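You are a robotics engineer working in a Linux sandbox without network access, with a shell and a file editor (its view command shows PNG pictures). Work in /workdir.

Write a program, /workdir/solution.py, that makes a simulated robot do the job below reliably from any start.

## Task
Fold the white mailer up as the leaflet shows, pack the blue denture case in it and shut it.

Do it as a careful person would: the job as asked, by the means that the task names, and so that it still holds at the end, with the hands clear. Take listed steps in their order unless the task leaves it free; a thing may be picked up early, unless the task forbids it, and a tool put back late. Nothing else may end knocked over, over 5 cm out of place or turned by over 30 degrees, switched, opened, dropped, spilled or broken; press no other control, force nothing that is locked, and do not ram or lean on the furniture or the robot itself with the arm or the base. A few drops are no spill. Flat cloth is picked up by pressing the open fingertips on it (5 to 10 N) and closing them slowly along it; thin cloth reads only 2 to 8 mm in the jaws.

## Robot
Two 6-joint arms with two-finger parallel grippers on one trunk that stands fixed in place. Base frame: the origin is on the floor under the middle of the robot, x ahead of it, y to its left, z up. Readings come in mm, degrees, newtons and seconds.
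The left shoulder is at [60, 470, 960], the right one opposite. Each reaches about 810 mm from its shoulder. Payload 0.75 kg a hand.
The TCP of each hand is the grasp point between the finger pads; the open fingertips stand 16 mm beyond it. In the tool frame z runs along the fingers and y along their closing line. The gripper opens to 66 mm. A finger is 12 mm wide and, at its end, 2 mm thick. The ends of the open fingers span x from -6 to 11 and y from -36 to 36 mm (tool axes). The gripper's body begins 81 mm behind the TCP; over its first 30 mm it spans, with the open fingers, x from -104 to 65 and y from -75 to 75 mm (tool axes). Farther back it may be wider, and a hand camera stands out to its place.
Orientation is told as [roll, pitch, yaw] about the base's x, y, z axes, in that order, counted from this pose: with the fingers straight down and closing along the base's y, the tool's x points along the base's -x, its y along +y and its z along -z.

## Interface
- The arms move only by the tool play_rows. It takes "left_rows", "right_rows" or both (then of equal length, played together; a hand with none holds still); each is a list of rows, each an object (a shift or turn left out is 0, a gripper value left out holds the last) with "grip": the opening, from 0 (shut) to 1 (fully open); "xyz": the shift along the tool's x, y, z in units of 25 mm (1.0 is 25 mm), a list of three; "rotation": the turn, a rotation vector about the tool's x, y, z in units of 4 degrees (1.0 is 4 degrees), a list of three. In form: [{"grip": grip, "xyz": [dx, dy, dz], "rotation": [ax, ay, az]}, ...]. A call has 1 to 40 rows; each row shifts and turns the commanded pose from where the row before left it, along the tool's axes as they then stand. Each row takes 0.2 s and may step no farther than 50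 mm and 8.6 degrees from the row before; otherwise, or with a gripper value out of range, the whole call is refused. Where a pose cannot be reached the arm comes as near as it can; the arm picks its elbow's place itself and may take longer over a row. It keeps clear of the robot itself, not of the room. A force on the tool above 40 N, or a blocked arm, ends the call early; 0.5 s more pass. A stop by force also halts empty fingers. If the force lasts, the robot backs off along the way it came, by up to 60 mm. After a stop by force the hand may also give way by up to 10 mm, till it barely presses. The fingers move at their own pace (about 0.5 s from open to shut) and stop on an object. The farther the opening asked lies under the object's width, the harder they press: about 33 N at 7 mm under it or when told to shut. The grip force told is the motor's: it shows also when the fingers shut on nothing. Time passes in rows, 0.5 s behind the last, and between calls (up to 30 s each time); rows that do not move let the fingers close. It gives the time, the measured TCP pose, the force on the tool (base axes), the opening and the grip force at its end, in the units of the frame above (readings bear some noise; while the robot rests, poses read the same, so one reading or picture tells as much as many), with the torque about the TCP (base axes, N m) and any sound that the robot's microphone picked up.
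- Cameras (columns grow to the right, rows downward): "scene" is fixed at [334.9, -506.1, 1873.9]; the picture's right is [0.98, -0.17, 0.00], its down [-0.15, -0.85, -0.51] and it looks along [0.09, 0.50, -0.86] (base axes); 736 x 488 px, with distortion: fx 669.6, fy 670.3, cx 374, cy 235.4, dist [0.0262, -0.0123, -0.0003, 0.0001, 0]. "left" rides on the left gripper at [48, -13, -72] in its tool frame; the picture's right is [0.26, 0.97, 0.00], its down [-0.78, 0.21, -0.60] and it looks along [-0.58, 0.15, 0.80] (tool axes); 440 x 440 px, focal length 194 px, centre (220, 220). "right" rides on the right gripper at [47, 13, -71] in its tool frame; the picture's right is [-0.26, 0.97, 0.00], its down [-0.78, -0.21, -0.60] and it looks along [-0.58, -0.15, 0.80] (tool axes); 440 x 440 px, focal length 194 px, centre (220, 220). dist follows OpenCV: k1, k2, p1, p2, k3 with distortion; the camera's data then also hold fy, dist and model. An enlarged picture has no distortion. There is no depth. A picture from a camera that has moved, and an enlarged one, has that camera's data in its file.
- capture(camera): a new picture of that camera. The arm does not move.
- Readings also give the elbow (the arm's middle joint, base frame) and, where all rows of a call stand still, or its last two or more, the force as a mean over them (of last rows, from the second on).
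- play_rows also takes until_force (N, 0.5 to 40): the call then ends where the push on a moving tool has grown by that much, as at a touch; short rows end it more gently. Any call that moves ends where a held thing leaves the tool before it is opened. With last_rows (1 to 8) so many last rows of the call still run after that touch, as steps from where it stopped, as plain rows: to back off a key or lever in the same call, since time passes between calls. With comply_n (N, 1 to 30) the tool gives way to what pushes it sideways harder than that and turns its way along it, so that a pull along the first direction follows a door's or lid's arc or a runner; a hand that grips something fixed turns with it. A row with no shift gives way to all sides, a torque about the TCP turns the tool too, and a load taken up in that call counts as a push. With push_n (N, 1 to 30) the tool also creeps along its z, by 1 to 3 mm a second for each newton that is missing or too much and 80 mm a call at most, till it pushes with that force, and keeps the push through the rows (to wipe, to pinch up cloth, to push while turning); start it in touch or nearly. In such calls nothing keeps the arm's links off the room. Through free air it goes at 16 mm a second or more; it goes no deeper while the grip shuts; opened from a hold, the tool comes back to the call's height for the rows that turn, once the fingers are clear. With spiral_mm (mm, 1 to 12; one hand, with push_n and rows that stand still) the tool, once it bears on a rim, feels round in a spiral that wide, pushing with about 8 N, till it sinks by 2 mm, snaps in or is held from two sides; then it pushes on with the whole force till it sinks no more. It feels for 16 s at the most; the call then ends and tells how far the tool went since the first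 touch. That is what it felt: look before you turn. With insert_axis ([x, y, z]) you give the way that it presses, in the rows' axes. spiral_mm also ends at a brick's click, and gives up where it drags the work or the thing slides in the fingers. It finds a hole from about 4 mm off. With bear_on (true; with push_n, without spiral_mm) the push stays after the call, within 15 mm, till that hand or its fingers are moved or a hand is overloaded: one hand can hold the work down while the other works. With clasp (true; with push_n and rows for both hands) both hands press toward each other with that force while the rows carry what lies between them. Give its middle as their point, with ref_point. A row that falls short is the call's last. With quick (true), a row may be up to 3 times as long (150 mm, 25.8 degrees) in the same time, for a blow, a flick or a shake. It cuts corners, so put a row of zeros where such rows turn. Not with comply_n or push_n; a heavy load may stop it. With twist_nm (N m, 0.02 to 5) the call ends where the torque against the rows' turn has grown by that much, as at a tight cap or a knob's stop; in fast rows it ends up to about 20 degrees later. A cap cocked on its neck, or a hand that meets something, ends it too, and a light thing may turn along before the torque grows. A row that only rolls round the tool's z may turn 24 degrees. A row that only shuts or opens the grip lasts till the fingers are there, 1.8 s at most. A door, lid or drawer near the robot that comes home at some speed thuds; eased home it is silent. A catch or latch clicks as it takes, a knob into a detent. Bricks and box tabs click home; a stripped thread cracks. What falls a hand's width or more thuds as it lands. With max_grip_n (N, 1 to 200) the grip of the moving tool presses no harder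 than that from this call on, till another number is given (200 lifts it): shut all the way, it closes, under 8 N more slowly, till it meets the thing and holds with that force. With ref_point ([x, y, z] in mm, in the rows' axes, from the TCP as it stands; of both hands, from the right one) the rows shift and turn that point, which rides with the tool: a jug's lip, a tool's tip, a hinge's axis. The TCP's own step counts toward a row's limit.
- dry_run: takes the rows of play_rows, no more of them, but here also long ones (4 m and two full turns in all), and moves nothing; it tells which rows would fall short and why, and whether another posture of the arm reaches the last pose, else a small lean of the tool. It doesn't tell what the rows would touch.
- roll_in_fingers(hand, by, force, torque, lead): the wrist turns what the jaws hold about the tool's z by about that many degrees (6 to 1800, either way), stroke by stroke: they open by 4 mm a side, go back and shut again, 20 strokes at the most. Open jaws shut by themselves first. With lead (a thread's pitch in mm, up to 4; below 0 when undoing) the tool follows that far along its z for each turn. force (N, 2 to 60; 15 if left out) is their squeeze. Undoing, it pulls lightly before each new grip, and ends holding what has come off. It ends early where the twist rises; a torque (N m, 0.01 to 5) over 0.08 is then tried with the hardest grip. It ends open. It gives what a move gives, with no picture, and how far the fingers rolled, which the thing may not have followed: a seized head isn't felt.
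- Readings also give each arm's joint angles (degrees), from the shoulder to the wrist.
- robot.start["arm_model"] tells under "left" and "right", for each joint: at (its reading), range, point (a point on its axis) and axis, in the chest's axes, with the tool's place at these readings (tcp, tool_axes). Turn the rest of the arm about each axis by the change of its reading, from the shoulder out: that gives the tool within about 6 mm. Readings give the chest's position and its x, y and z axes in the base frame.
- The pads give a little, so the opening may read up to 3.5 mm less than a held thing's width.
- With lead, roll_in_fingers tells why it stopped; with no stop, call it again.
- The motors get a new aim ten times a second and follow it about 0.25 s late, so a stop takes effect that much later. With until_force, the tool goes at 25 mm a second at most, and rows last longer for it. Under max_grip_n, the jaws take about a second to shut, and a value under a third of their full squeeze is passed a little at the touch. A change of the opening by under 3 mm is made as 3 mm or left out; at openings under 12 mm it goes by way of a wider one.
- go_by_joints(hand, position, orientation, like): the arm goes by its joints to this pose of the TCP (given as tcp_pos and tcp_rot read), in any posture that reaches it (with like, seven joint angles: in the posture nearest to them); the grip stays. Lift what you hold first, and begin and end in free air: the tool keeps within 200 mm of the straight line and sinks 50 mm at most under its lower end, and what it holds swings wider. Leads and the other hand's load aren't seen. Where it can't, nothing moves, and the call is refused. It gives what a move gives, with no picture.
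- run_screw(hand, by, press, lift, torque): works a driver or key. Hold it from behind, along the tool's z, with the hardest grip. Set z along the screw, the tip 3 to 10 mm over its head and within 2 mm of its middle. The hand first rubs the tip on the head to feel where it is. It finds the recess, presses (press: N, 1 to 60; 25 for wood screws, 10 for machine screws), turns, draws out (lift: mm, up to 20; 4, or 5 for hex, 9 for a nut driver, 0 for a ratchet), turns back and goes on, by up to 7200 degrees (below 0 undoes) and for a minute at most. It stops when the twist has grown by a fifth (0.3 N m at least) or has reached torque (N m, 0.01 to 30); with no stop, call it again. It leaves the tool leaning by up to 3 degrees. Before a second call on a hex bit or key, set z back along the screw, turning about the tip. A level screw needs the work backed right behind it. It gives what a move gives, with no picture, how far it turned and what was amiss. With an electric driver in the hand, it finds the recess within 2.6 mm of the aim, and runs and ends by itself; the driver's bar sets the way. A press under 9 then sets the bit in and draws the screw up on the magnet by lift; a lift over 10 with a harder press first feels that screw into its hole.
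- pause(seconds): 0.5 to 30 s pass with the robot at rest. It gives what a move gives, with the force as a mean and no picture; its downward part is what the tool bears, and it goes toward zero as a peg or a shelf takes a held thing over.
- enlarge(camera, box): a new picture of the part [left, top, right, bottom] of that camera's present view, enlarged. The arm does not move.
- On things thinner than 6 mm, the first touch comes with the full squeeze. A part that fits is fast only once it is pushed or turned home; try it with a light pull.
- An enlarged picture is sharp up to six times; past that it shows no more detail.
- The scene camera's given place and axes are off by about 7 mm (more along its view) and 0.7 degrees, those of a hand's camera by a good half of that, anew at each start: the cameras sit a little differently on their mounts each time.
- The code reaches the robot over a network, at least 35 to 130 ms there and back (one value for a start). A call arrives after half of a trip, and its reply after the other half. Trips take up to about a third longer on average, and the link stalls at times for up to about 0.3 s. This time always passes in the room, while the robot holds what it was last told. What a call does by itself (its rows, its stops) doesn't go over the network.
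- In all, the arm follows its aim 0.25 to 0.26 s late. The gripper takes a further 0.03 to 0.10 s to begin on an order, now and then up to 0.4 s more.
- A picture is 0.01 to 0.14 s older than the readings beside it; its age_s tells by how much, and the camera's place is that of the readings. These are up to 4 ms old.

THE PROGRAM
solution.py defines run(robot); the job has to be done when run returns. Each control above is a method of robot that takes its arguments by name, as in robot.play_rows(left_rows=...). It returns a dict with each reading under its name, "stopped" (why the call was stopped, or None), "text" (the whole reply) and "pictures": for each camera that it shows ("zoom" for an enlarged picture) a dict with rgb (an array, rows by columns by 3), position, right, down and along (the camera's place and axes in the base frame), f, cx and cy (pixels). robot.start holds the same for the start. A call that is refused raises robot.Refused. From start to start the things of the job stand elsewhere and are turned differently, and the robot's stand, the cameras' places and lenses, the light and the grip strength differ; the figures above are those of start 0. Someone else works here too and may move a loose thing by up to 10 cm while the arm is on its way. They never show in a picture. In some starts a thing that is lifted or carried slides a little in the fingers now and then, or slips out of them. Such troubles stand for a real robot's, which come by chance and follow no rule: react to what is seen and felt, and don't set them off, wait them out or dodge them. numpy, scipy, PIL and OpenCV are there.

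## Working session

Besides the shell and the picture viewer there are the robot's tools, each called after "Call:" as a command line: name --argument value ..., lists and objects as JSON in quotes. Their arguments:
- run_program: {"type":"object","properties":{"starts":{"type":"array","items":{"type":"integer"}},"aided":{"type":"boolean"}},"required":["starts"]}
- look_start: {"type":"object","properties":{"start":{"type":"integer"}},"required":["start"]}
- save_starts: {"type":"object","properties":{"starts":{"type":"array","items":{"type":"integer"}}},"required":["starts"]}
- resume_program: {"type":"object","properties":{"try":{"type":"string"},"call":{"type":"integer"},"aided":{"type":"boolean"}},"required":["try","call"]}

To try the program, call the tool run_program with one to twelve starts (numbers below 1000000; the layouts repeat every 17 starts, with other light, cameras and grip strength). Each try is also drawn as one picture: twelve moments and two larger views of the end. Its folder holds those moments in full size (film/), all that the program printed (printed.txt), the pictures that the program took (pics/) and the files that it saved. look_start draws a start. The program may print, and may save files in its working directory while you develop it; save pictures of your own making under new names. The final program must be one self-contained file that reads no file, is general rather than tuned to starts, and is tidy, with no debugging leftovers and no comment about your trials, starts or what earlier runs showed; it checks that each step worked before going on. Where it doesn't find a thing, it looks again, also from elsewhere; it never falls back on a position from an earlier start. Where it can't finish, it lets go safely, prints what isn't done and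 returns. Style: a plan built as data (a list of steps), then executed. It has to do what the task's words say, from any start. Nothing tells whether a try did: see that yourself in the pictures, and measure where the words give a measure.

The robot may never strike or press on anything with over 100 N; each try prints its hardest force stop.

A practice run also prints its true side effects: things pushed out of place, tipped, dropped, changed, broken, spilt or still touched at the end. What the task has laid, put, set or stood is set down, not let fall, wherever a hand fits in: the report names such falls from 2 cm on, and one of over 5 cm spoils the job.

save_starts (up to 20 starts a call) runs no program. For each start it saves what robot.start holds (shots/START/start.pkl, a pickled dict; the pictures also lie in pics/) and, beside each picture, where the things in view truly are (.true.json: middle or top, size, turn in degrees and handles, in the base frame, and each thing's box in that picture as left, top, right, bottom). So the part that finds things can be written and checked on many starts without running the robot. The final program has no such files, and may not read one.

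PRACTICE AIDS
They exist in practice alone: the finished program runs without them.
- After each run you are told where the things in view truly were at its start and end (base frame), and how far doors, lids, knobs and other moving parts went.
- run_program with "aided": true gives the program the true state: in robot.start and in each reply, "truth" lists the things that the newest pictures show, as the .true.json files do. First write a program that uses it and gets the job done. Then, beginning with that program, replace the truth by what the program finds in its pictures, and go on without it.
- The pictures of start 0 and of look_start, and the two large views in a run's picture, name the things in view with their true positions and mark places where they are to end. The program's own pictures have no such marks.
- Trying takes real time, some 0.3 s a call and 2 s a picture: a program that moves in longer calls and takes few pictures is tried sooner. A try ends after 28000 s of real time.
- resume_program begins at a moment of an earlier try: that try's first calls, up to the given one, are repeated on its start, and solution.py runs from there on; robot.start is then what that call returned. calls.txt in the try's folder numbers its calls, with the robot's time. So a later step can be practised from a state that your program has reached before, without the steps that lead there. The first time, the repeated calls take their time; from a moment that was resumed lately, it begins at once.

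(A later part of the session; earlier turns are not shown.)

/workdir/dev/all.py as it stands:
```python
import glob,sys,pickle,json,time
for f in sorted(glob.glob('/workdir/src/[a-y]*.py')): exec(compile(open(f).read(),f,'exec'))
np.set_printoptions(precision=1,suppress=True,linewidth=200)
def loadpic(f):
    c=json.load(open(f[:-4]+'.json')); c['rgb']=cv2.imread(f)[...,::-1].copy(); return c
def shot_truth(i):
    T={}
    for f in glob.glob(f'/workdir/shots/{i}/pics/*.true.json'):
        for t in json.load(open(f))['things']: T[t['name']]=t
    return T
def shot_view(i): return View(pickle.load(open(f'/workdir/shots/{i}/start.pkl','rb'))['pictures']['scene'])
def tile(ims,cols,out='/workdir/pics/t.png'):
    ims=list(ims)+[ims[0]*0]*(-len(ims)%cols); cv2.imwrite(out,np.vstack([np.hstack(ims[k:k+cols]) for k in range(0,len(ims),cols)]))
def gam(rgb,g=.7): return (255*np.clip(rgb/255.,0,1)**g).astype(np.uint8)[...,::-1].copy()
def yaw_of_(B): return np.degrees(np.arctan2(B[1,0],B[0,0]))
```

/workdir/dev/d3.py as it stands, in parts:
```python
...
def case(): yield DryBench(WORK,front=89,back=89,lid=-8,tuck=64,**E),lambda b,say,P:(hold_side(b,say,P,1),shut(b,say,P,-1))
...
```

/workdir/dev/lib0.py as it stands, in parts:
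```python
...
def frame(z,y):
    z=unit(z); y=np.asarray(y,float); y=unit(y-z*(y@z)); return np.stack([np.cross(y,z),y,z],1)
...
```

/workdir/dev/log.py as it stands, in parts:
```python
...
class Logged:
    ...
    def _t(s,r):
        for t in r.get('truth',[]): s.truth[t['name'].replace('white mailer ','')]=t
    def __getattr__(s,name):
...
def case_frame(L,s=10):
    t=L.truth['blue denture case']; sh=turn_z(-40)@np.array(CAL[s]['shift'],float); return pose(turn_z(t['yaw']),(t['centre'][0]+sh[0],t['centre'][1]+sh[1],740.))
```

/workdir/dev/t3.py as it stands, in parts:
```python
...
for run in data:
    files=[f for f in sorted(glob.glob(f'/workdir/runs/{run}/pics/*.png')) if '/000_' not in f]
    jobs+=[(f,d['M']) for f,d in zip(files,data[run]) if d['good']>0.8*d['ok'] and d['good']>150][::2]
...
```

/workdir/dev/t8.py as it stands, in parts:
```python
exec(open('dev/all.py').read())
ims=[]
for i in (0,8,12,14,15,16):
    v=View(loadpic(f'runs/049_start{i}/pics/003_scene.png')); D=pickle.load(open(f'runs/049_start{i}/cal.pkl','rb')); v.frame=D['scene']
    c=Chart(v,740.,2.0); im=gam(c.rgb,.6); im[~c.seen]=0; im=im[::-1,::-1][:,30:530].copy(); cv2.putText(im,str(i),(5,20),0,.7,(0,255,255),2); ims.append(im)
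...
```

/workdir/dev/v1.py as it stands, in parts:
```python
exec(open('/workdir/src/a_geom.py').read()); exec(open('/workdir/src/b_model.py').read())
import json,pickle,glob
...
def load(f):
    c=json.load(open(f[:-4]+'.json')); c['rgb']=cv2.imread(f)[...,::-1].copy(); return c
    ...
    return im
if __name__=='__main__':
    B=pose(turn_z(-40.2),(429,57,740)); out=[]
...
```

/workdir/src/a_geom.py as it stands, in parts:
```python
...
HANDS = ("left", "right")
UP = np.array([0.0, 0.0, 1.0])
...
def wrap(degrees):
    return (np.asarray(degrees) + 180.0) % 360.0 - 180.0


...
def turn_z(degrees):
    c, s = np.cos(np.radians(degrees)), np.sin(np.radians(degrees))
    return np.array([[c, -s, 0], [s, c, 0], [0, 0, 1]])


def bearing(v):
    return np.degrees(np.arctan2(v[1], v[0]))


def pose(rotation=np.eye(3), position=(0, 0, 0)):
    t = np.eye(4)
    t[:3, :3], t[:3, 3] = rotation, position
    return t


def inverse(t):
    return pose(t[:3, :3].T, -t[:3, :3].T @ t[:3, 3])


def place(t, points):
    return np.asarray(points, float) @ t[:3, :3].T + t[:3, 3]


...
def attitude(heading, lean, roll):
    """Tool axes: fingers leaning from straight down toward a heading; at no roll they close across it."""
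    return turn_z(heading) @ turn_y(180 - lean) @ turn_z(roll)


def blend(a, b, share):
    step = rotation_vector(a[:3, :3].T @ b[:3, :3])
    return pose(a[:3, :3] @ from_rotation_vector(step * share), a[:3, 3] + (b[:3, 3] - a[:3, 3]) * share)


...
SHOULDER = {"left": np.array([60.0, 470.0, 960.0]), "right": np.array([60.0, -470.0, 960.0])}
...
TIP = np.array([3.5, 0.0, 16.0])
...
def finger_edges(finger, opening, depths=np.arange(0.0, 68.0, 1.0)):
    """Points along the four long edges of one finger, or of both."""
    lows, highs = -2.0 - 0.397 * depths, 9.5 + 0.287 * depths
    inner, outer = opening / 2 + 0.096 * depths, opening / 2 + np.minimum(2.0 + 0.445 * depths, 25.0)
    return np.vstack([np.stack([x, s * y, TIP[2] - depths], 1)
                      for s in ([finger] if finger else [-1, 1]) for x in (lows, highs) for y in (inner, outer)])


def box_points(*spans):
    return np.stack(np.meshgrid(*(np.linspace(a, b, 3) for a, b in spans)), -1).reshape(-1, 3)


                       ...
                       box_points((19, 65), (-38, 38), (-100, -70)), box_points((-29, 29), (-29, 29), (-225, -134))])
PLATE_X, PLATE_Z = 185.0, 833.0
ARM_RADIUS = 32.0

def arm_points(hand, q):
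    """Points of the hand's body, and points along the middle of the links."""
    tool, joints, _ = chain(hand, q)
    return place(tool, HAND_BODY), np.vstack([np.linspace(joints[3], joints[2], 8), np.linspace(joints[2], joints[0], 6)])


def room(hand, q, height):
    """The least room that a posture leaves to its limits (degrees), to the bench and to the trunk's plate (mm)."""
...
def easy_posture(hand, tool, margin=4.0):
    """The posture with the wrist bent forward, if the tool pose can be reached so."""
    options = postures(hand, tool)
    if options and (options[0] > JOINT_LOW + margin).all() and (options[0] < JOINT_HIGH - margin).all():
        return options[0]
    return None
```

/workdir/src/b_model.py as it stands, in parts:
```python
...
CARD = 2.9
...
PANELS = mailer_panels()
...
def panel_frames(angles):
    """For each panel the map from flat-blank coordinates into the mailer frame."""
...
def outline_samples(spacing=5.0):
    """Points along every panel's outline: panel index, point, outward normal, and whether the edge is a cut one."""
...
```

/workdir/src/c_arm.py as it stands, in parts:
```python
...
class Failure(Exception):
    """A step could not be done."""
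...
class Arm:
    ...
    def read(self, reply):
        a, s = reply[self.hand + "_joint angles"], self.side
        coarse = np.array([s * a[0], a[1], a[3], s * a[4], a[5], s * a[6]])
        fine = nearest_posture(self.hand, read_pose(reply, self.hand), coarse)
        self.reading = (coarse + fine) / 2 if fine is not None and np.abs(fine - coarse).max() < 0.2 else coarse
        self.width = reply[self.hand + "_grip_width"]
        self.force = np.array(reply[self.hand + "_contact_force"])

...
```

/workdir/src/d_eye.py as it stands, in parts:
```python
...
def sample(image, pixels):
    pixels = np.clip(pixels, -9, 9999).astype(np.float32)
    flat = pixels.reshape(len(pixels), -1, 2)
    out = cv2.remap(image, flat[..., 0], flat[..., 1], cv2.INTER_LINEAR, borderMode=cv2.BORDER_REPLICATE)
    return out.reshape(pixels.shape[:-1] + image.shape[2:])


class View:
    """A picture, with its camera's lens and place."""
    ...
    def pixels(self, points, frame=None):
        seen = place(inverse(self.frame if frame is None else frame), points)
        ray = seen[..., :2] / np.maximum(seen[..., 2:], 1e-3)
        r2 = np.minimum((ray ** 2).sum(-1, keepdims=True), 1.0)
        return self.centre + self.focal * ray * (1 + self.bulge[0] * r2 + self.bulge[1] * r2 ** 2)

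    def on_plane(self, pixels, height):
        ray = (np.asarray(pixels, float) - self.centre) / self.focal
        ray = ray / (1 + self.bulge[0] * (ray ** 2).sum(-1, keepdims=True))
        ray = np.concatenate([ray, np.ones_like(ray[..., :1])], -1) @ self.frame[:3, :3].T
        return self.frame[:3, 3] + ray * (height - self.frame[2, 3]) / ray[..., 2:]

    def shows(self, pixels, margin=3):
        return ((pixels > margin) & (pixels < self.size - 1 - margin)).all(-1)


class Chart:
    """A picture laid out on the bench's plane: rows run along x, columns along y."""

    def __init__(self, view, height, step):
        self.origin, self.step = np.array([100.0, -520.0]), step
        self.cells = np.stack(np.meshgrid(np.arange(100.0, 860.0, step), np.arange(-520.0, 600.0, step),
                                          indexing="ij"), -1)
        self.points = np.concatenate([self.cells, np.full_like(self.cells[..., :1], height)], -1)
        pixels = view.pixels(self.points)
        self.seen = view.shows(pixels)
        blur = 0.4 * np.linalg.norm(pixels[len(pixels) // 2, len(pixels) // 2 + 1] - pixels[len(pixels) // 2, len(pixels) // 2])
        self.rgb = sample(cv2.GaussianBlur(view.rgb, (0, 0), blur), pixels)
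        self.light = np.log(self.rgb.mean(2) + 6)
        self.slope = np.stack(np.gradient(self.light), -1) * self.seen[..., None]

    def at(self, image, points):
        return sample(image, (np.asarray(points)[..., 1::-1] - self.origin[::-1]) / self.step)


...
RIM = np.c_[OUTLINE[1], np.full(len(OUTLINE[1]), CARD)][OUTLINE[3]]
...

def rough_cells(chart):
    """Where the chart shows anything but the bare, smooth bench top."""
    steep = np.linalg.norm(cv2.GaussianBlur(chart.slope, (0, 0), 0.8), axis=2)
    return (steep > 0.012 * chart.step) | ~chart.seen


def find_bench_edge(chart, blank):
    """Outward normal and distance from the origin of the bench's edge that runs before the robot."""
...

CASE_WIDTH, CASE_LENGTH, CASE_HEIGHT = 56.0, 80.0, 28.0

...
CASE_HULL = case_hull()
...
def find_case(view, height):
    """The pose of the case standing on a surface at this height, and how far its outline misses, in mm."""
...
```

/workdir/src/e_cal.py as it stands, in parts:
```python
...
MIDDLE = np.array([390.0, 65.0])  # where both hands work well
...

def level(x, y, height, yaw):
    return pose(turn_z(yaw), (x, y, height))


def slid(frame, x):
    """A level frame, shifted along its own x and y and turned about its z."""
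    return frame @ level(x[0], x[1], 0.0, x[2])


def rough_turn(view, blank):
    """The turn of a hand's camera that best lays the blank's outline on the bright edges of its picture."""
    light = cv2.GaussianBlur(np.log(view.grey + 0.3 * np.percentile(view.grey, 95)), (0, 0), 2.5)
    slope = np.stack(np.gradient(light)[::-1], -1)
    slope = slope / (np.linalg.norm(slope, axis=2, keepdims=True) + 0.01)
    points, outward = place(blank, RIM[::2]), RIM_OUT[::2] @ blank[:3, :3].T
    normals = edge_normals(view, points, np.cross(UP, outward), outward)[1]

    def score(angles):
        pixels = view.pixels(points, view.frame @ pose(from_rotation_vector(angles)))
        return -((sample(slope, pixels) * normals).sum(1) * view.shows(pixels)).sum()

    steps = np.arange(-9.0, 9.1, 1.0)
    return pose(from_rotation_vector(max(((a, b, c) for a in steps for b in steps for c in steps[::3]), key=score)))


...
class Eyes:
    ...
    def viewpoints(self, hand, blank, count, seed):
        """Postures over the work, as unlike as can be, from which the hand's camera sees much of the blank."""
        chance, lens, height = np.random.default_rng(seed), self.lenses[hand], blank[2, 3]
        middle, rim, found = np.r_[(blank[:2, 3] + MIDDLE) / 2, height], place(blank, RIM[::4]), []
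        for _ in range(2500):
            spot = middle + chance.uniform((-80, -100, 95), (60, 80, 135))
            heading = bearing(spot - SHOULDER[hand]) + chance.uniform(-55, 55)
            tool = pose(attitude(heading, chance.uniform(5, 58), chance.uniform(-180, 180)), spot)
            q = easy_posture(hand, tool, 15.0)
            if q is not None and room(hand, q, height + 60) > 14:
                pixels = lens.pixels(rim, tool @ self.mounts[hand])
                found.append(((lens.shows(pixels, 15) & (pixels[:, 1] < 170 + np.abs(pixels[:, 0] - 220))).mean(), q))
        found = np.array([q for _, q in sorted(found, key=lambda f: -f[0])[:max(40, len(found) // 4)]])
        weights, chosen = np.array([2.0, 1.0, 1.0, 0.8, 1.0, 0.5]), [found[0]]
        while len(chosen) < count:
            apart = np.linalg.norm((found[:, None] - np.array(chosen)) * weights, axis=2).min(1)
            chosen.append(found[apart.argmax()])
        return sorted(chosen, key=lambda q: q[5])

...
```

View /workdir/pics/t.png

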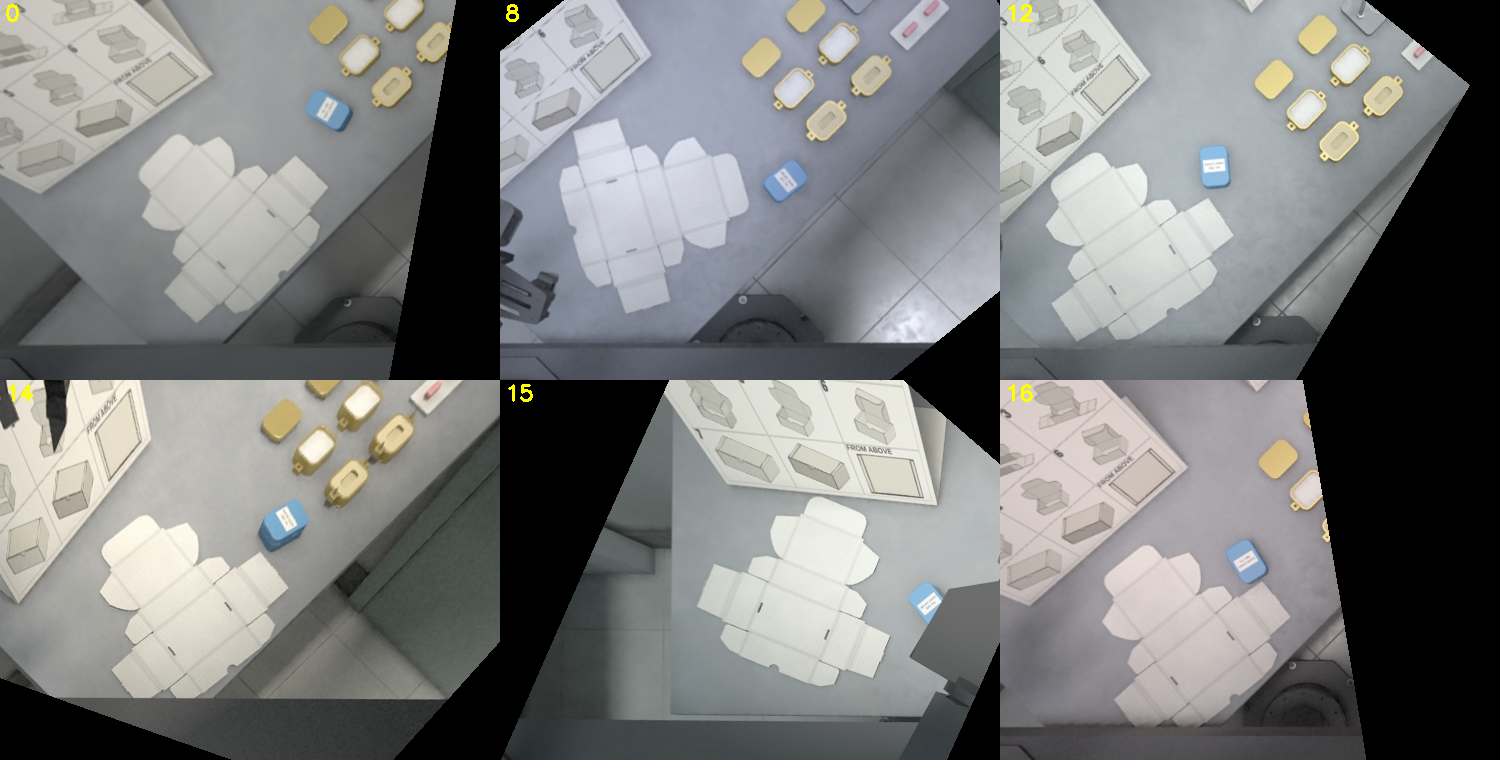

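```bash
cd /workdir && export OMP_NUM_THREADS=1 OPENBLAS_NUM_THREADS=1 && cat > dev/t9.py <<'E'
exec(open('dev/all.py').read())
def sights(run):
    D=pickle.load(open(f'{run}/cal.pkl','rb')); fs=[f for f in sorted(glob.glob(f'{run}/pics/*.png')) if f.endswith(('left.png','right.png')) and '/000_' not in f]; out=[]
    for f,(h,r,b) in zip(fs,D['sights']):
        if b is not None: v=View(loadpic(f)); v.frame=D['B']@inverse(b); out.append(v)
    v=View(loadpic(f'{run}/pics/003_scene.png')); v.frame=D['scene']
    return v,out,D['B']
if __name__=='__main__':
  ims=[]
  for i in (0,8,12,14,15,16):
    v,V,B=sights(f'runs/049_start{i}'); S=0;W=1e-3; t=time.time(); G=0
    for u in V:
        c=Chart(u,B[2,3],2.0); px=u.pixels(c.points); d=np.linalg.norm(c.points-u.frame[:3,3],axis=2)
        w=c.seen*(px[...,1]<170+np.abs(px[...,0]-220))*(place(inverse(u.frame),c.points)[...,2]>30)*(250/d)**2
        S=S+c.slope/(np.linalg.norm(c.slope,axis=2,keepdims=True)+.02)*w[...,None]; W=W+w
    m=np.linalg.norm(S,axis=2)/(W+.5); print(time.time()-t)
    im=cv2.cvtColor(np.clip(m*400,0,255).astype(np.uint8),cv2.COLOR_GRAY2BGR); im[W<.5]=(80,0,0); im=im[::-1,::-1][:,30:530].copy(); cv2.putText(im,str(i),(5,20),0,.7,(0,255,255),2); ims.append(im)
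  tile(ims,3)
E
python3 dev/t9.py
```

```text
1.4482684135437012
391.56270122528076Traceback (most recent call last):
  File "/workdir/dev/t9.py", line 13, in <module>
    c=Chart(u,B[2,3],2.0); px=u.pixels(c.points); d=np.linalg.norm(c.points-u.frame[:3,3],axis=2)
  File "/workdir/src/d_eye.py", line 56, in __init__
    self.rgb = sample(cv2.GaussianBlur(view.rgb, (0, 0), blur), pixels)
                      ~~~~~~~~~~~~~~~~^^^^^^^^^^^^^^^^^^^^^^^^
cv2.error: std::bad_alloc
```

View /workdir/pics/t.png

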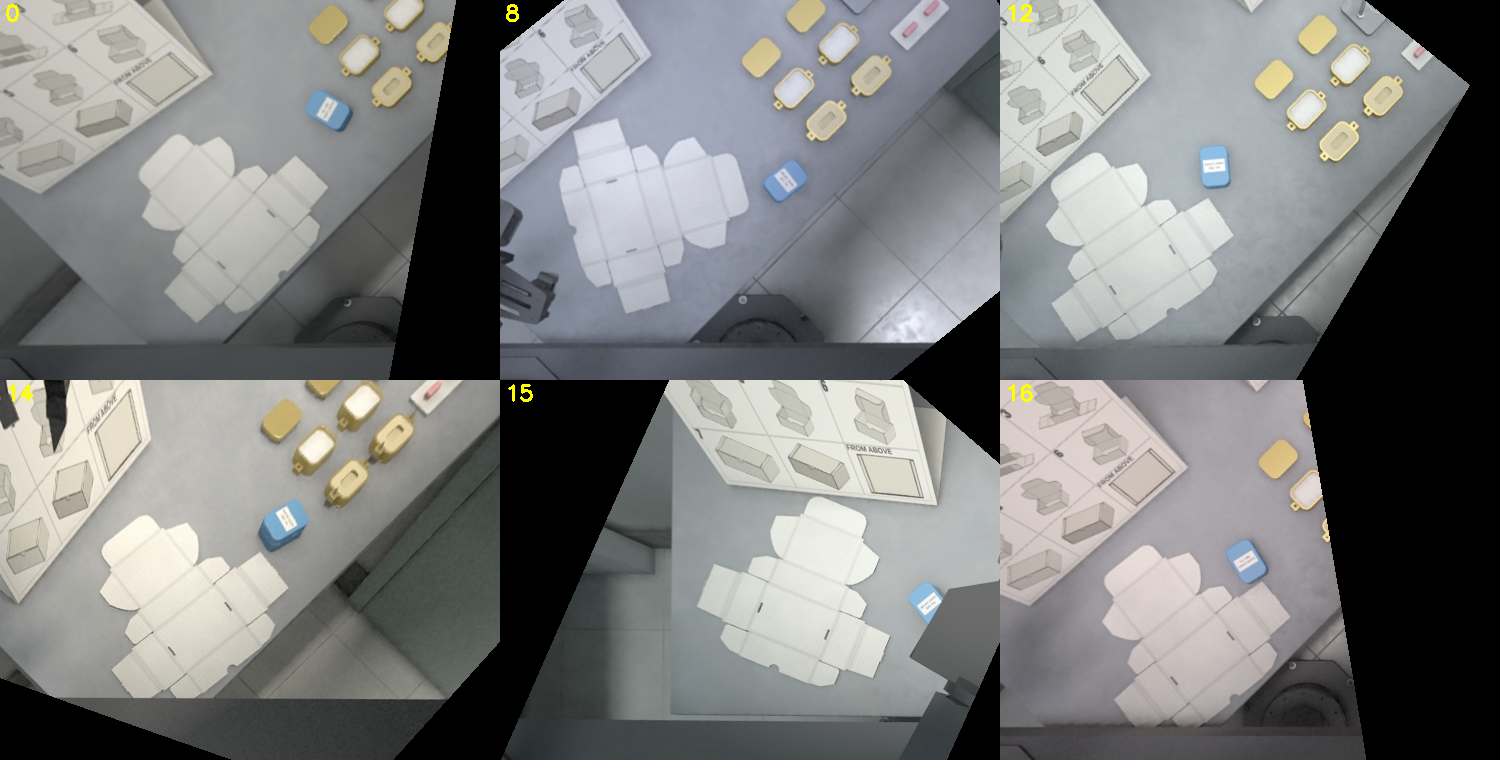

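```bash
cd /workdir && export OMP_NUM_THREADS=1 OPENBLAS_NUM_THREADS=1 && python3 - <<'E'
s=open('src/d_eye.py').read()
old=s[s.index("        blur = 0.4 * np.linalg.norm(pixels[len"):s.index("        self.rgb = sample(cv2.GaussianBlur(view.rgb, (0, 0), blur)")]
s=s.replace(old,"        blur = 0.4 * step * view.focal[0] / (1.3 * (view.frame[2, 3] - height))\n")
open('src/d_eye.py','w').write(s)
E
timeout 100 python3 dev/t9.py
```

```text
1.2891440391540527
1.2957031726837158
1.2368907928466797
1.1818969249725342
1.1119368076324463
1.1868455410003662
```

View /workdir/pics/t.png

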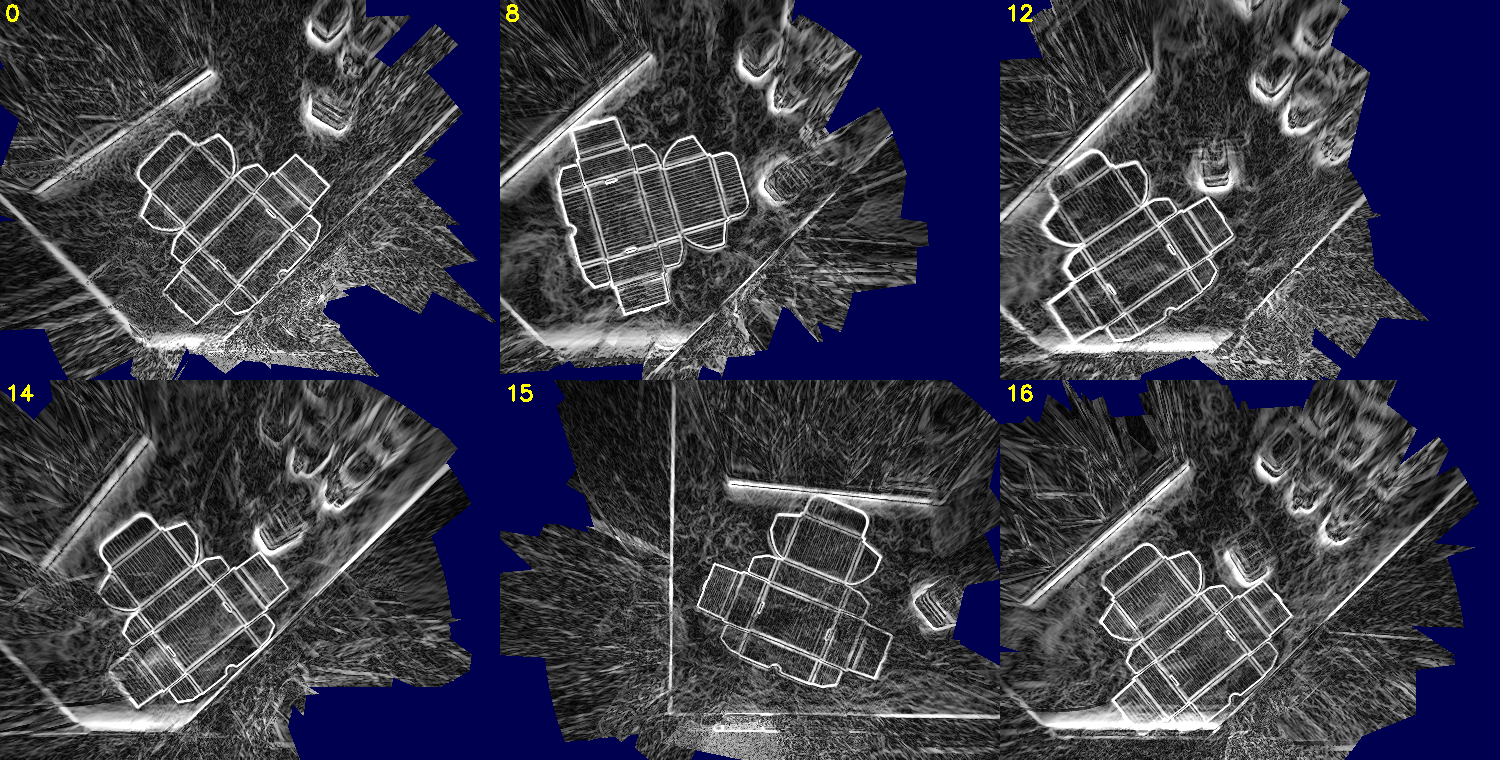

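```bash
cd /workdir && export OMP_NUM_THREADS=1 OPENBLAS_NUM_THREADS=1 && python3 - <<'E'
s=open('src/d_eye.py').read()
a=s.index("def rough_cells(chart):"); b=s.index("CASE_WIDTH, CASE_LENGTH")
new='''def blank_cover(chart, poses, panels=PANELS):
    """The chart's cells under the flat blank's panels, at any of some poses."""
    covered = np.zeros(chart.seen.shape, np.uint8)
    for blank in poses:
        for name in panels:
            outline = PANELS[name][3]
            cv2.fillPoly(covered, [chart.indices(place(blank, np.c_[outline, np.zeros(len(outline))]))], 1)
    return covered > 0


def clearance(chart, taken):
    """For each cell the distance in mm to the nearest one that is taken."""
    return chart.step * cv2.distanceTransform((~taken).astype(np.uint8), cv2.DIST_L2, 5)


def bench_edges(views, blank):
    """The bench's edges, each as the heading of its outward normal and its distance from the origin.
    Only lines at the bench's height fall together when pictures from many places are laid on its plane."""
    lines, weights = 0.0, 0.5
    for view in views:
        chart = Chart(view, blank[2, 3], 2.0)
        slope = chart.slope[..., 0] + 1j * chart.slope[..., 1]
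        weight = chart.seen * (view.focal[0] / np.linalg.norm(chart.points - view.frame[:3, 3], axis=2)) ** 2
        lines, weights = lines + weight * slope ** 2 / (np.abs(slope) ** 2 + 0.0009), weights + weight
    chosen = (chart.cells[..., 0] > PLATE_X + 30) & (clearance(chart, blank_cover(chart, [blank])) > 5) & (weights > 0.8)
    cells, lines, found = chart.cells[chosen], (lines / weights)[chosen], []
    for heading in np.arange(80.0, 280.0, 0.5):
        normal = turn_z(heading)[:2, 0]
        votes = 2.0 * (lines * np.exp(-2j * np.radians(heading))).real.clip(0)
        where = (cells @ normal + 1200.0) / 2.0
        score = sum(np.bincount(where.astype(int) + k, votes * share, 1200)
                    for k, share in enumerate((1 - where % 1, where % 1)))
        score = score - np.maximum(np.roll(score, 4), np.roll(score, -4))
        far = 2.0 * np.arange(1200) - 1200.0
        score[far < (place(blank, RIM)[:, :2] @ normal).max() - 25] = 0
        found.append((score.max(), heading, far[score.argmax()]))
    return [(heading, far, score) for score, heading, far in found
            if score > 25 and score == max(other[0] for other in found if abs(other[1] - heading) < 30)]


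'''
s=s[:a]+new+s[b:]
s=s.replace('''        self.seen = view.shows(pixels)
''','''        self.seen = view.shows(pixels) & view.unhidden(pixels)
''')
s=s.replace('''    def at(self, image, points):
''','''    def indices(self, points):
        return np.rint((np.asarray(points)[..., 1::-1] - self.origin[::-1]) / self.step).astype(np.int32)

    def at(self, image, points):
''')
s=s.replace('''        return ((pixels > margin) & (pixels < self.size - 1 - margin)).all(-1)
''','''        return ((pixels > margin) & (pixels < self.size - 1 - margin)).all(-1)

    def unhidden(self, pixels):
        """False for the part of a hand's picture that its own fingers may fill."""
        on_hand = self.size[0] == self.size[1]
        return (pixels[..., 1] < self.centre[1] - 50 + np.abs(pixels[..., 0] - self.centre[0])) | (not on_hand)
''')
open('src/d_eye.py','w').write(s)
s=open('src/e_cal.py').read()
s=s.replace("(lens.shows(pixels, 15) & (pixels[:, 1] < 170 + np.abs(pixels[:, 0] - 220))).mean()","(lens.shows(pixels, 15) & lens.unhidden(pixels)).mean()")
open('src/e_cal.py','w').write(s)
E
cat > dev/t10.py <<'E'
__name__='x'; exec(open('dev/t9.py').read())
for i in (0,8,12,14,15,16):
    v,V,B=sights(f'runs/049_start{i}'); t=time.time()
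    print(i,[(h,f,round(-f*2**.5),round(s)) for h,f,s in np.array(bench_edges(V+[v],B)).tolist()],round(time.time()-t,1))
E
timeout 200 python3 dev/t10.py
```

```text
0 [(135.5, 46.0, -65, 149), (225.5, -188.0, 266, 300)] 2.3
8 [(105.5, 282.0, -399, 53), (225.0, -242.0, 342, 286), (262.0, -86.0, 122, 57)] 2.5
12 [(135.0, 208.0, -294, 51), (226.0, -186.0, 263, 275), (261.0, -64.0, 91, 40)] 2.2
14 [(81.5, 520.0, -735, 28), (135.0, 150.0, -212, 82), (179.5, -222.0, 314, 165), (224.5, -240.0, 339, 416), (259.0, -14.0, 20, 36)] 2.7
15 [(89.5, 200.0, -283, 306), (244.5, 196.0, -277, 41)] 2.2
16 [(136.0, 190.0, -269, 46), (225.0, -188.0, 266, 364)] 2.2
```

```bash
cd /workdir && export OMP_NUM_THREADS=1 OPENBLAS_NUM_THREADS=1 && cat > dev/t10.py <<'E'
__name__='x'; exec(open('dev/t9.py').read())
for i in range(17):
    T=shot_truth(i); m=T['white mailer']; c=T.get('blue denture case')
    print(i,m['centre'][:2],m['yaw'],'case',c and c['centre'][:2],c and c['yaw'],[ (n[:9],t['centre'][:2]) for n,t in T.items() if 'centre' in t and 'mailer' not in n and 'case' not in n and t['centre'][2]<800 and c and np.hypot(*np.subtract(t['centre'],c['centre'])[:2])<190])
for i in (0,8,12,14,15,16):
    v,V,B=sights(f'runs/049_start{i}'); T=shot_truth(i); m=T['white mailer']; c=T['blue denture case']; G=B@inverse(level(*m['centre'][:2],740,m['yaw'])); C0=G@level(*c['centre'][:2],740,c['yaw'])
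    out=[]
    for u in [v]+V:
        px=u.pixels(place(C0,CASE_HULL))
        if (u.shows(px)&u.unhidden(px)).all():
            C,ms=find_case(u,B[2,3])
            out.append(None if C is None else np.r_[C[:2,3]-C0[:2,3],(bearing(C[:,0])-bearing(C0[:,0])+90)%180-90,ms])
    print(i,*out[:9])
E
timeout 200 python3 dev/t10.py
```

```text
0 [382.0, 44.0] -44.0 case [635.0, -128.0] -31.0 []
1 [362.0, 41.0] -64.0 case [624.0, -137.0] 70.0 []
2 [401.0, 190.0] -73.0 case [567.0, 7.0] 118.0 []
3 [413.0, 114.0] -28.0 case [603.0, -99.0] -124.0 []
4 [307.0, 163.0] -41.0 case [530.0, -22.0] -93.0 []
5 [339.0, 190.0] -62.0 case [586.0, 35.0] 112.0 []
6 [379.0, 151.0] -38.0 case [551.0, 9.0] 140.0 []
7 [419.0, 47.0] -56.0 case [651.0, -92.0] -106.0 []
8 [426.0, 296.0] -164.0 case [492.0, -30.0] 38.0 []
9 [399.0, 25.0] -34.0 case [655.0, -99.0] 109.0 []
10 [429.0, 57.0] -40.0 case [570.0, -127.0] 92.0 []
11 [406.0, 127.0] -64.0 case [633.0, 64.0] 108.0 []
12 [328.0, 250.0] -57.0 case [528.0, 101.0] 94.0 []
13 [308.0, 107.0] -17.0 case [566.0, 18.0] 72.0 []
14 [363.0, 140.0] -51.0 case [557.0, -19.0] 30.0 []
15 [378.0, -49.0] -112.0 case [407.0, -329.0] 130.0 []
16 [307.0, 134.0] -51.0 case [498.0, 41.0] -58.0 []
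0 [1.  1.9 1.2 0.6] [-1.7  2.4  1.8  3.5] [ -1.3  30.7 -69.3  22.4] None [1.2 1.8 2.2 1.4] [0.5 1.9 2.5 1. ]
8 [ 0.3 -0.1  0.5  0.7] [-1.6  2.5  0.1  1.2] [38.9 11.  83.3 44.5] [-2.2  3.3 -1.   2.2]
12 [-0.4 -0.9 -0.3  0.3] [-1.9 -0.6  1.3  1. ] [-1.5 -0.1 -0.4  1.4] [-1.3 -0.8 -2.1  2.1] [-0.2  0.1  0.6  0.9] [-1.  -0.5  0.5  1.1] [-0.5 -0.2 -0.3  0.6] [-0.9 -0.5  0.6  0.7]
14 [1.6 0.5 3.2 1.5] [-1.4  2.7 -2.5  3.4] [1.4 1.5 2.6 3.1] None [-0.5 -4.  25.2  6.2] [2.  1.  2.1 1.9] [1.3 1.  3.1 1.2] [1.2 1.4 0.8 1.6]
15 [  8.9  16.8 -64.   15.3] [-1.8  0.   1.5  1.2]
16 [ 0.8  1.9 -0.2  0.3] [ 0.4  2.3 -3.3  1.7] [0.6 1.1 1.  1.6] [1.2 0.8 1.1 2.1] [0.6 1.8 0.8 1.4] [ 1.3  0.  -0.6  2.2] [0.8 0.9 0.8 1.8] [ 0.5  1.4 -3.   1.7] [ 1.   2.2 -1.7  1.5]
```

```bash
cd /workdir && export OMP_NUM_THREADS=1 OPENBLAS_NUM_THREADS=1 && python3 - <<'E'
s=open('src/d_eye.py').read()
a=s.index("def bench_edges(views"); b=s.index("CASE_WIDTH, CASE_LENGTH")
f=s[a:b]
f=f.replace('def bench_edges(views','def find_bench_edge(views').replace('''The bench's edges, each as the heading of its outward normal and its distance from the origin.
''','''The bench's plainest edge near the robot, as a frame on it with its y pointing inward.
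''')
f=f[:f.index("    return [(heading, far, score)")]+'''    score, heading, far = max(found)
    return level(*(far * turn_z(heading)[:2, 0]), blank[2, 3], heading + 90) if score > 90 else None


'''
s=s[:a]+f+s[b:]
open('src/d_eye.py','w').write(s)

s=open('src/e_cal.py').read()
a=s.index("def level(x"); b=s.index("def rough_turn")
lv=s[a:b]; s=s[:a]+s[b:]; open('src/e_cal.py','w').write(s)
s=open('src/a_geom.py').read()
s=s.replace("def inverse(t):",lv+"def inverse(t):")
a=s.index("def box_points"); b=s.index("PLATE_X, PLATE_Z =")
s=s[:a]+'''HAND_BOXES = np.array([[(-19, 19), (-75, 75), (-102, -74)], [(-116, 12), (-28, 28), (-137, -93)],
                       [(19, 65), (-38, 38), (-100, -70)], [(-29, 29), (-29, 29), (-225, -134)],
                       [(-22, 24), (-50, 50), (-74, -25)]], float)
HAND_BODY = np.vstack([np.stack(np.meshgrid(*(np.linspace(*span, 3) for span in box)), -1).reshape(-1, 3)
                       for box in HAND_BOXES[:4]])
'''+s[b:]
s=s.replace('''def arm_points(hand, q):''','''def hand_gap(tool, points):
    """The distance between the hand's body and the nearest of some points."""
    local = place(inverse(tool), points)[:, None]
    return np.linalg.norm(np.maximum(np.maximum(HAND_BOXES[..., 0] - local, local - HAND_BOXES[..., 1]), 0), axis=2).min()


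def arm_points(hand, q):''')
open('src/a_geom.py','w').write(s)
E
cat > src/f_room.py <<'E'


# ---------------------------------------------------------------- making room on the bench

EDGE_INSET = 70.0  # the floor's middle lies this far in when the front wall overhangs the edge
WORK_INSET, WORK_YAW = 100.0, -80.0
CASE_RING = CASE_HULL[24:48:2] * (1, 1, 0)
BLANK_RING = RIM[::6]
DRAG_SPOTS = ((-105, 10), (105, 10), (-160, 0), (160, 0), (0, -20), (0, 80), (0, 175), (-45, 140), (45, 140))


def between(a, b, count=8):
    return [blend(a, b, k / count) for k in range(count + 1)]


def touching(point, axes, opening=0.0):
    """The tool pose in which the lowest edge of the fingertips rests on a level surface at a point."""
    low = ((finger_edges(0, opening, np.zeros(1)) - TIP) @ axes.T)[:, 2].min()
    return pose(axes, point - low * UP - axes @ TIP)


def best_pressing(hand, spots, turns, floor, tall=None):
    """The roomiest way for a hand to press along a row of spots while it turns with them: the room, and the tools."""
    best, radial = (-np.inf, None), bearing(spots[len(spots) // 2] - SHOULDER[hand]) - np.mean(turns)
    for lean in (22, 34, 45, 53):
        for swing in (0, -25, 25, -50, 50):
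            tools = [touching(spot, attitude(radial + swing + turned, lean, 0)) for spot, turned in zip(spots, turns)]
            postures = [easy_posture(hand, tool) for tool in tools]
            if all(q is not None for q in postures):
                least = min(room(hand, q, floor) for q in postures)
                if tall is not None:
                    least = min(least, min(hand_gap(tool, tall) for tool in tools) - 8)
                best = max(best, (min(least, 14) - 0.02 * (abs(swing) + lean), tools), key=lambda b: b[0])
        if best[0] > 11:
            break
    return best


class Room:
    """Where the bench ends and what else stands on it, and from that where the work is to be done."""

    def __init__(self, scene, edge, blank, case):
        self.edge, self.height = edge, edge[2, 3]
        self.chart = chart = Chart(scene, self.height, 4.0)
        own = blank_cover(chart, [blank]).astype(np.uint8)
        cv2.fillConvexPoly(own, cv2.convexHull(chart.indices(
            scene.on_plane(scene.pixels(place(case, CASE_HULL)), self.height))), 1)
        steep = np.linalg.norm(cv2.GaussianBlur(chart.slope, (0, 0), 0.8), axis=2) > 0.05
        things = steep & (clearance(chart, own > 0) > 9) & (self.inset(chart.points) > 15) & (chart.cells[..., 0] > 270)
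        self.free = clearance(chart, things & (clearance(chart, ~chart.seen) > 9))
        self.known = np.minimum(self.free, clearance(chart, ~chart.seen))
        self.overhang = max((edge @ level(along, EDGE_INSET, 0, 0) for along in np.arange(-900.0, 900.0, 5.0)),
                            key=lambda at: min(self.gap(self.free, at, BLANK_RING), 22) - 0.3 * abs(at[0, 3] - 370))
        self.work = level(*MIDDLE, self.height, WORK_YAW)
        self.work[:3, 3] += edge[:3, 1] * max(0.0, WORK_INSET - self.inset(self.work[:3, 3]))

    def inset(self, points):
        return place(inverse(self.edge), points)[..., 1]

    def gap(self, distances, at, ring):
        return self.chart.at(distances, place(at, ring)).min()

    def crowding(self, distances, route, ring, wanted):
        """How much a thing that is slid along a route comes nearer to others than is wanted."""
        poses = [at for a, b in zip(route, route[1:]) for at in between(a, b)[1:]]
        return np.mean([max(0.0, wanted - self.gap(distances, at, ring)) ** 2 for at in poses])

    def route(self, distances, start, goal, ring, wanted):
        """Poses by which a thing is slid to a goal, round what is in its way."""
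        chance, half = np.random.default_rng(0), blend(start, goal, 0.5)
        routes = [[start, goal]]
        if self.crowding(distances, routes[0], ring, wanted) > 4:
            routes += [[start, slid(half, chance.normal(0, (60, 60, 2 + gap(start, goal)[1] / 3))), goal] for _ in range(150)]

        def cost(route):
            length = sum(np.dot(gap(a, b), (1, 2)) for a, b in zip(route, route[1:]))
            off_bench = max(0.0, 60 - min(self.inset(at[:3, 3]) for at in route))
            return length + 8 * self.crowding(distances, route, ring, wanted) + 20 * off_bench

        return min(routes, key=cost)

    def blank_route(self, blank, goal):
        return self.route(self.free, blank, goal, BLANK_RING, 14)

    def work_zone(self, blank):
        """Distances from all that the blank and the fingers will sweep over."""
        route = self.blank_route(blank, self.overhang)
        swept = blank_cover(self.chart, [at for a, b in zip(route, route[1:]) for at in between(a, b)])
        flat = [name for name in PANELS if name.endswith(("floor", "outer", "top", "inner"))]
        swept |= blank_cover(self.chart, between(self.overhang, self.work) + [slid(self.work, (90, 0, 0))], flat)
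        return clearance(self.chart, swept)

    def case_stroke(self, start, goal, tall=None, hands=HANDS):
        """The hand that best slides the case from one pose to another: the room, the hand and its tools."""
        poses = between(start, goal, 2)
        spots = [at[:3, 3] + CASE_HEIGHT * UP for at in poses]
        turns = [wrap(bearing(at[:, 0]) - bearing(start[:, 0])) for at in poses]
        return max(((*best_pressing(hand, spots, turns, self.height + CASE_HEIGHT + 3, tall), hand) for hand in hands),
                   key=lambda option: option[0])

    def case_places(self, case, distances, turns=(0, -15, 15, -30, 30)):
        """Poses near by where the case would stand free, each with its room and the effort of getting there."""
        near = (distances > 28) & (self.inset(self.chart.points) > 45) & (self.chart.cells[..., 0] > 300)
        for point in self.chart.points[::2, ::2][near[::2, ::2]]:
            far = np.linalg.norm(point - case[:3, 3])
            for turned in (t for t in turns if abs(t) < 0.3 * far + 1 and far < 330):
                at = pose(case[:3, :3] @ turn_z(turned), point)
                yield at, self.gap(distances, at, CASE_RING), far + abs(turned)

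    def case_parking(self, case, blank):
        """Where to slide the case so that it is out of the way and can be fetched later; None if it may stay."""
        zone = self.work_zone(blank)
        if self.gap(zone, case, CASE_RING) > 9:
            return None
        now = np.minimum(self.free, clearance(self.chart, blank_cover(self.chart, [blank])))
        box = box_points(self.work, {"front": 85, "back": 85})
        places = sorted(((effort + 9 * max(0.0, 20 - spare), at) for at, spare, effort in
                         self.case_places(case, np.minimum(zone, self.known)) if spare > 4), key=lambda p: p[0])
        options = []
        for cost, at in places[:400:2]:
            cost += 4 * self.crowding(now, [case, at], CASE_RING, 10)
            if not options or cost < min(options, key=lambda o: o[0])[0]:
                least = min(self.case_stroke(case, at)[0], self.case_stroke(at, at, box, ("right",))[0])
                options += [(cost + 25 * max(0.0, 6 - least), at)] * bool(least > 0)
        if not options:
            raise Failure("there is no free place for the case")
        return min(options, key=lambda o: o[0])[1]

    def blank_stroke(self, blank, goal):
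        """A stroke of both hands that takes the blank toward a goal: its end, and each hand's spot and tools."""
        for share in (1.0, 0.7, 0.5, 0.33, 0.2):
            poses = between(blank, blend(blank, goal, share), 4)
            tracks = {spot: np.array([place(at, (*spot, CARD)) for at in poses]) for spot in DRAG_SPOTS}
            tracks = {spot: track for spot, track in tracks.items() if self.inset(track).min() > 25}
            ways = {hand: {spot: best_pressing(hand, track, np.zeros(5), self.height + 15) for spot, track in tracks.items()}
                    for hand in HANDS}
            pairs = [(min(ways["left"][a][0], ways["right"][b][0], ((tracks[a] - tracks[b])[:, 1].min() - 110) / 4)
                      + 0.01 * np.linalg.norm(np.subtract(a, b)), a, b) for a in tracks for b in tracks]
            if pairs and max(pairs)[0] > 6:
                spots = dict(zip(HANDS, max(pairs)[1:]))
                return poses[-1], {hand: (spot, ways[hand][spot][1][0][:3, :3]) for hand, spot in spots.items()}
        raise Failure("the hands cannot reach the blank")
E
cat >> src/b_model.py <<'E'


OUTLINE = outline_samples(3.0)


def box_points(box, angles):
    """Points on the edges of all panels of the mailer as it stands."""
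    frames, flat = list(panel_frames(angles).values()), np.c_[OUTLINE[1], np.full(len(OUTLINE[1]), CARD / 2)]
    return np.vstack([place(box @ frame, flat[OUTLINE[0] == k][::3]) for k, frame in enumerate(frames)])
E
sed -i '/^OUTLINE = outline_samples(3.0)$/d' src/d_eye.py; git mv 2>/dev/null; mv src/f_job.py src/g_job.py
cat > dev/t11.py <<'E'
__name__='x'; exec(open('dev/t9.py').read())
ims=[]
for i in (0,8,12,14,15,16):
    v,V,B=sights(f'runs/049_start{i}'); T=shot_truth(i); m=T['white mailer']; c=T['blue denture case']; G=B@inverse(level(*m['centre'][:2],740,m['yaw'])); C=G@level(*c['centre'][:2],740,c['yaw'])
    E=find_bench_edge(V+[v],B); t=time.time(); R=Room(v,E,B,C)
    ch=Chart(v,740.,2.); im=gam(ch.rgb,.6); im[cv2.resize(R.free,im.shape[1::-1])<1]=(0,0,255)
    def draw(at,ring,col): 
        for p in ch.indices(place(at,ring)): cv2.circle(im,tuple(int(x) for x in p),1,col,-1)
    route=R.blank_route(B,R.overhang)
    for at in route[1:-1]: draw(at,RIM[::2],(255,255,0))
    draw(R.overhang,RIM[::2],(0,255,0))
    try:
        P=R.case_parking(C,B)
        if P is not None: draw(P,CASE_HULL[24:48],(255,0,255)); print('park',P[:2,3],round(bearing(P[:,0])-bearing(C[:,0])),R.case_stroke(C,P)[::2])
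    except Failure as e: print(e)
    print(i,R.overhang[:2,3],bearing(R.overhang[:,0]),R.work[:2,3],len(route),round(time.time()-t,1)); at=B
    try:
      for goal in route[1:]:
        while gap(at,goal)[0]>1: at,h=R.blank_stroke(at,goal); print('   stroke',at[:2,3],round(bearing(at[:,0])),[(s,np.degrees(np.arccos(-a[2,2])).round()) for s,a in h.values()],round(time.time()-t,1))
    except Failure as e: print(e)
    im=im[::-1,::-1][:,30:530].copy(); cv2.putText(im,str(i),(5,20),0,.7,(0,255,255),2); ims.append(im)
tile(ims,3)
E
timeout 300 python3 dev/t11.py
```

```text
0 [369.8  -1.7] -44.49999999999999 [390.  65.] 2 0.1
   stroke [369.8  -1.7] -45 [((0, 175), np.float64(22.0)), ((160, 0), np.float64(22.0))] 0.2
park [588.  -8.] -30 (np.float64(9.543422398410483), 'right')
8 [372.6  68.6] -45.000000000000014 [404.3  79.3] 3 0.9
the hands cannot reach the blank
park [588.  16.] 15 (np.float64(9.727491286428288), 'left')
12 [350.5  17.4] -44.00000000000002 [390.  65.] 2 4.1
   stroke [350.5  17.4] -44 [((-105, 10), np.float64(34.0)), ((160, 0), np.float64(45.0))] 4.3
park [580. -24.] 0 (np.float64(10.423481928968831), 'right')
14 [364.8  71.1] -45.49999999999998 [401.6  76.4] 3 0.6
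   stroke [328.9 179.1] -47 [((-45, 140), np.float64(22.0)), ((160, 0), np.float64(34.0))] 0.7
   stroke [364.8  71.1] -46 [((-45, 140), np.float64(22.0)), ((160, 0), np.float64(34.0))] 0.9
15 [356.1 126.9] 179.5 [390.  65.] 2 0.1
   stroke [356.1 126.9] 179 [((-160, 0), np.float64(22.0)), ((0, 175), np.float64(22.0))] 0.3
park [580.  -8.] 0 (np.float64(8.91882493742939), 'right')
16 [334.5  30.4] -45.000000000000014 [390.  65.] 2 0.3
   stroke [334.5  30.4] -45 [((0, 175), np.float64(22.0)), ((160, 0), np.float64(22.0))] 0.5
```

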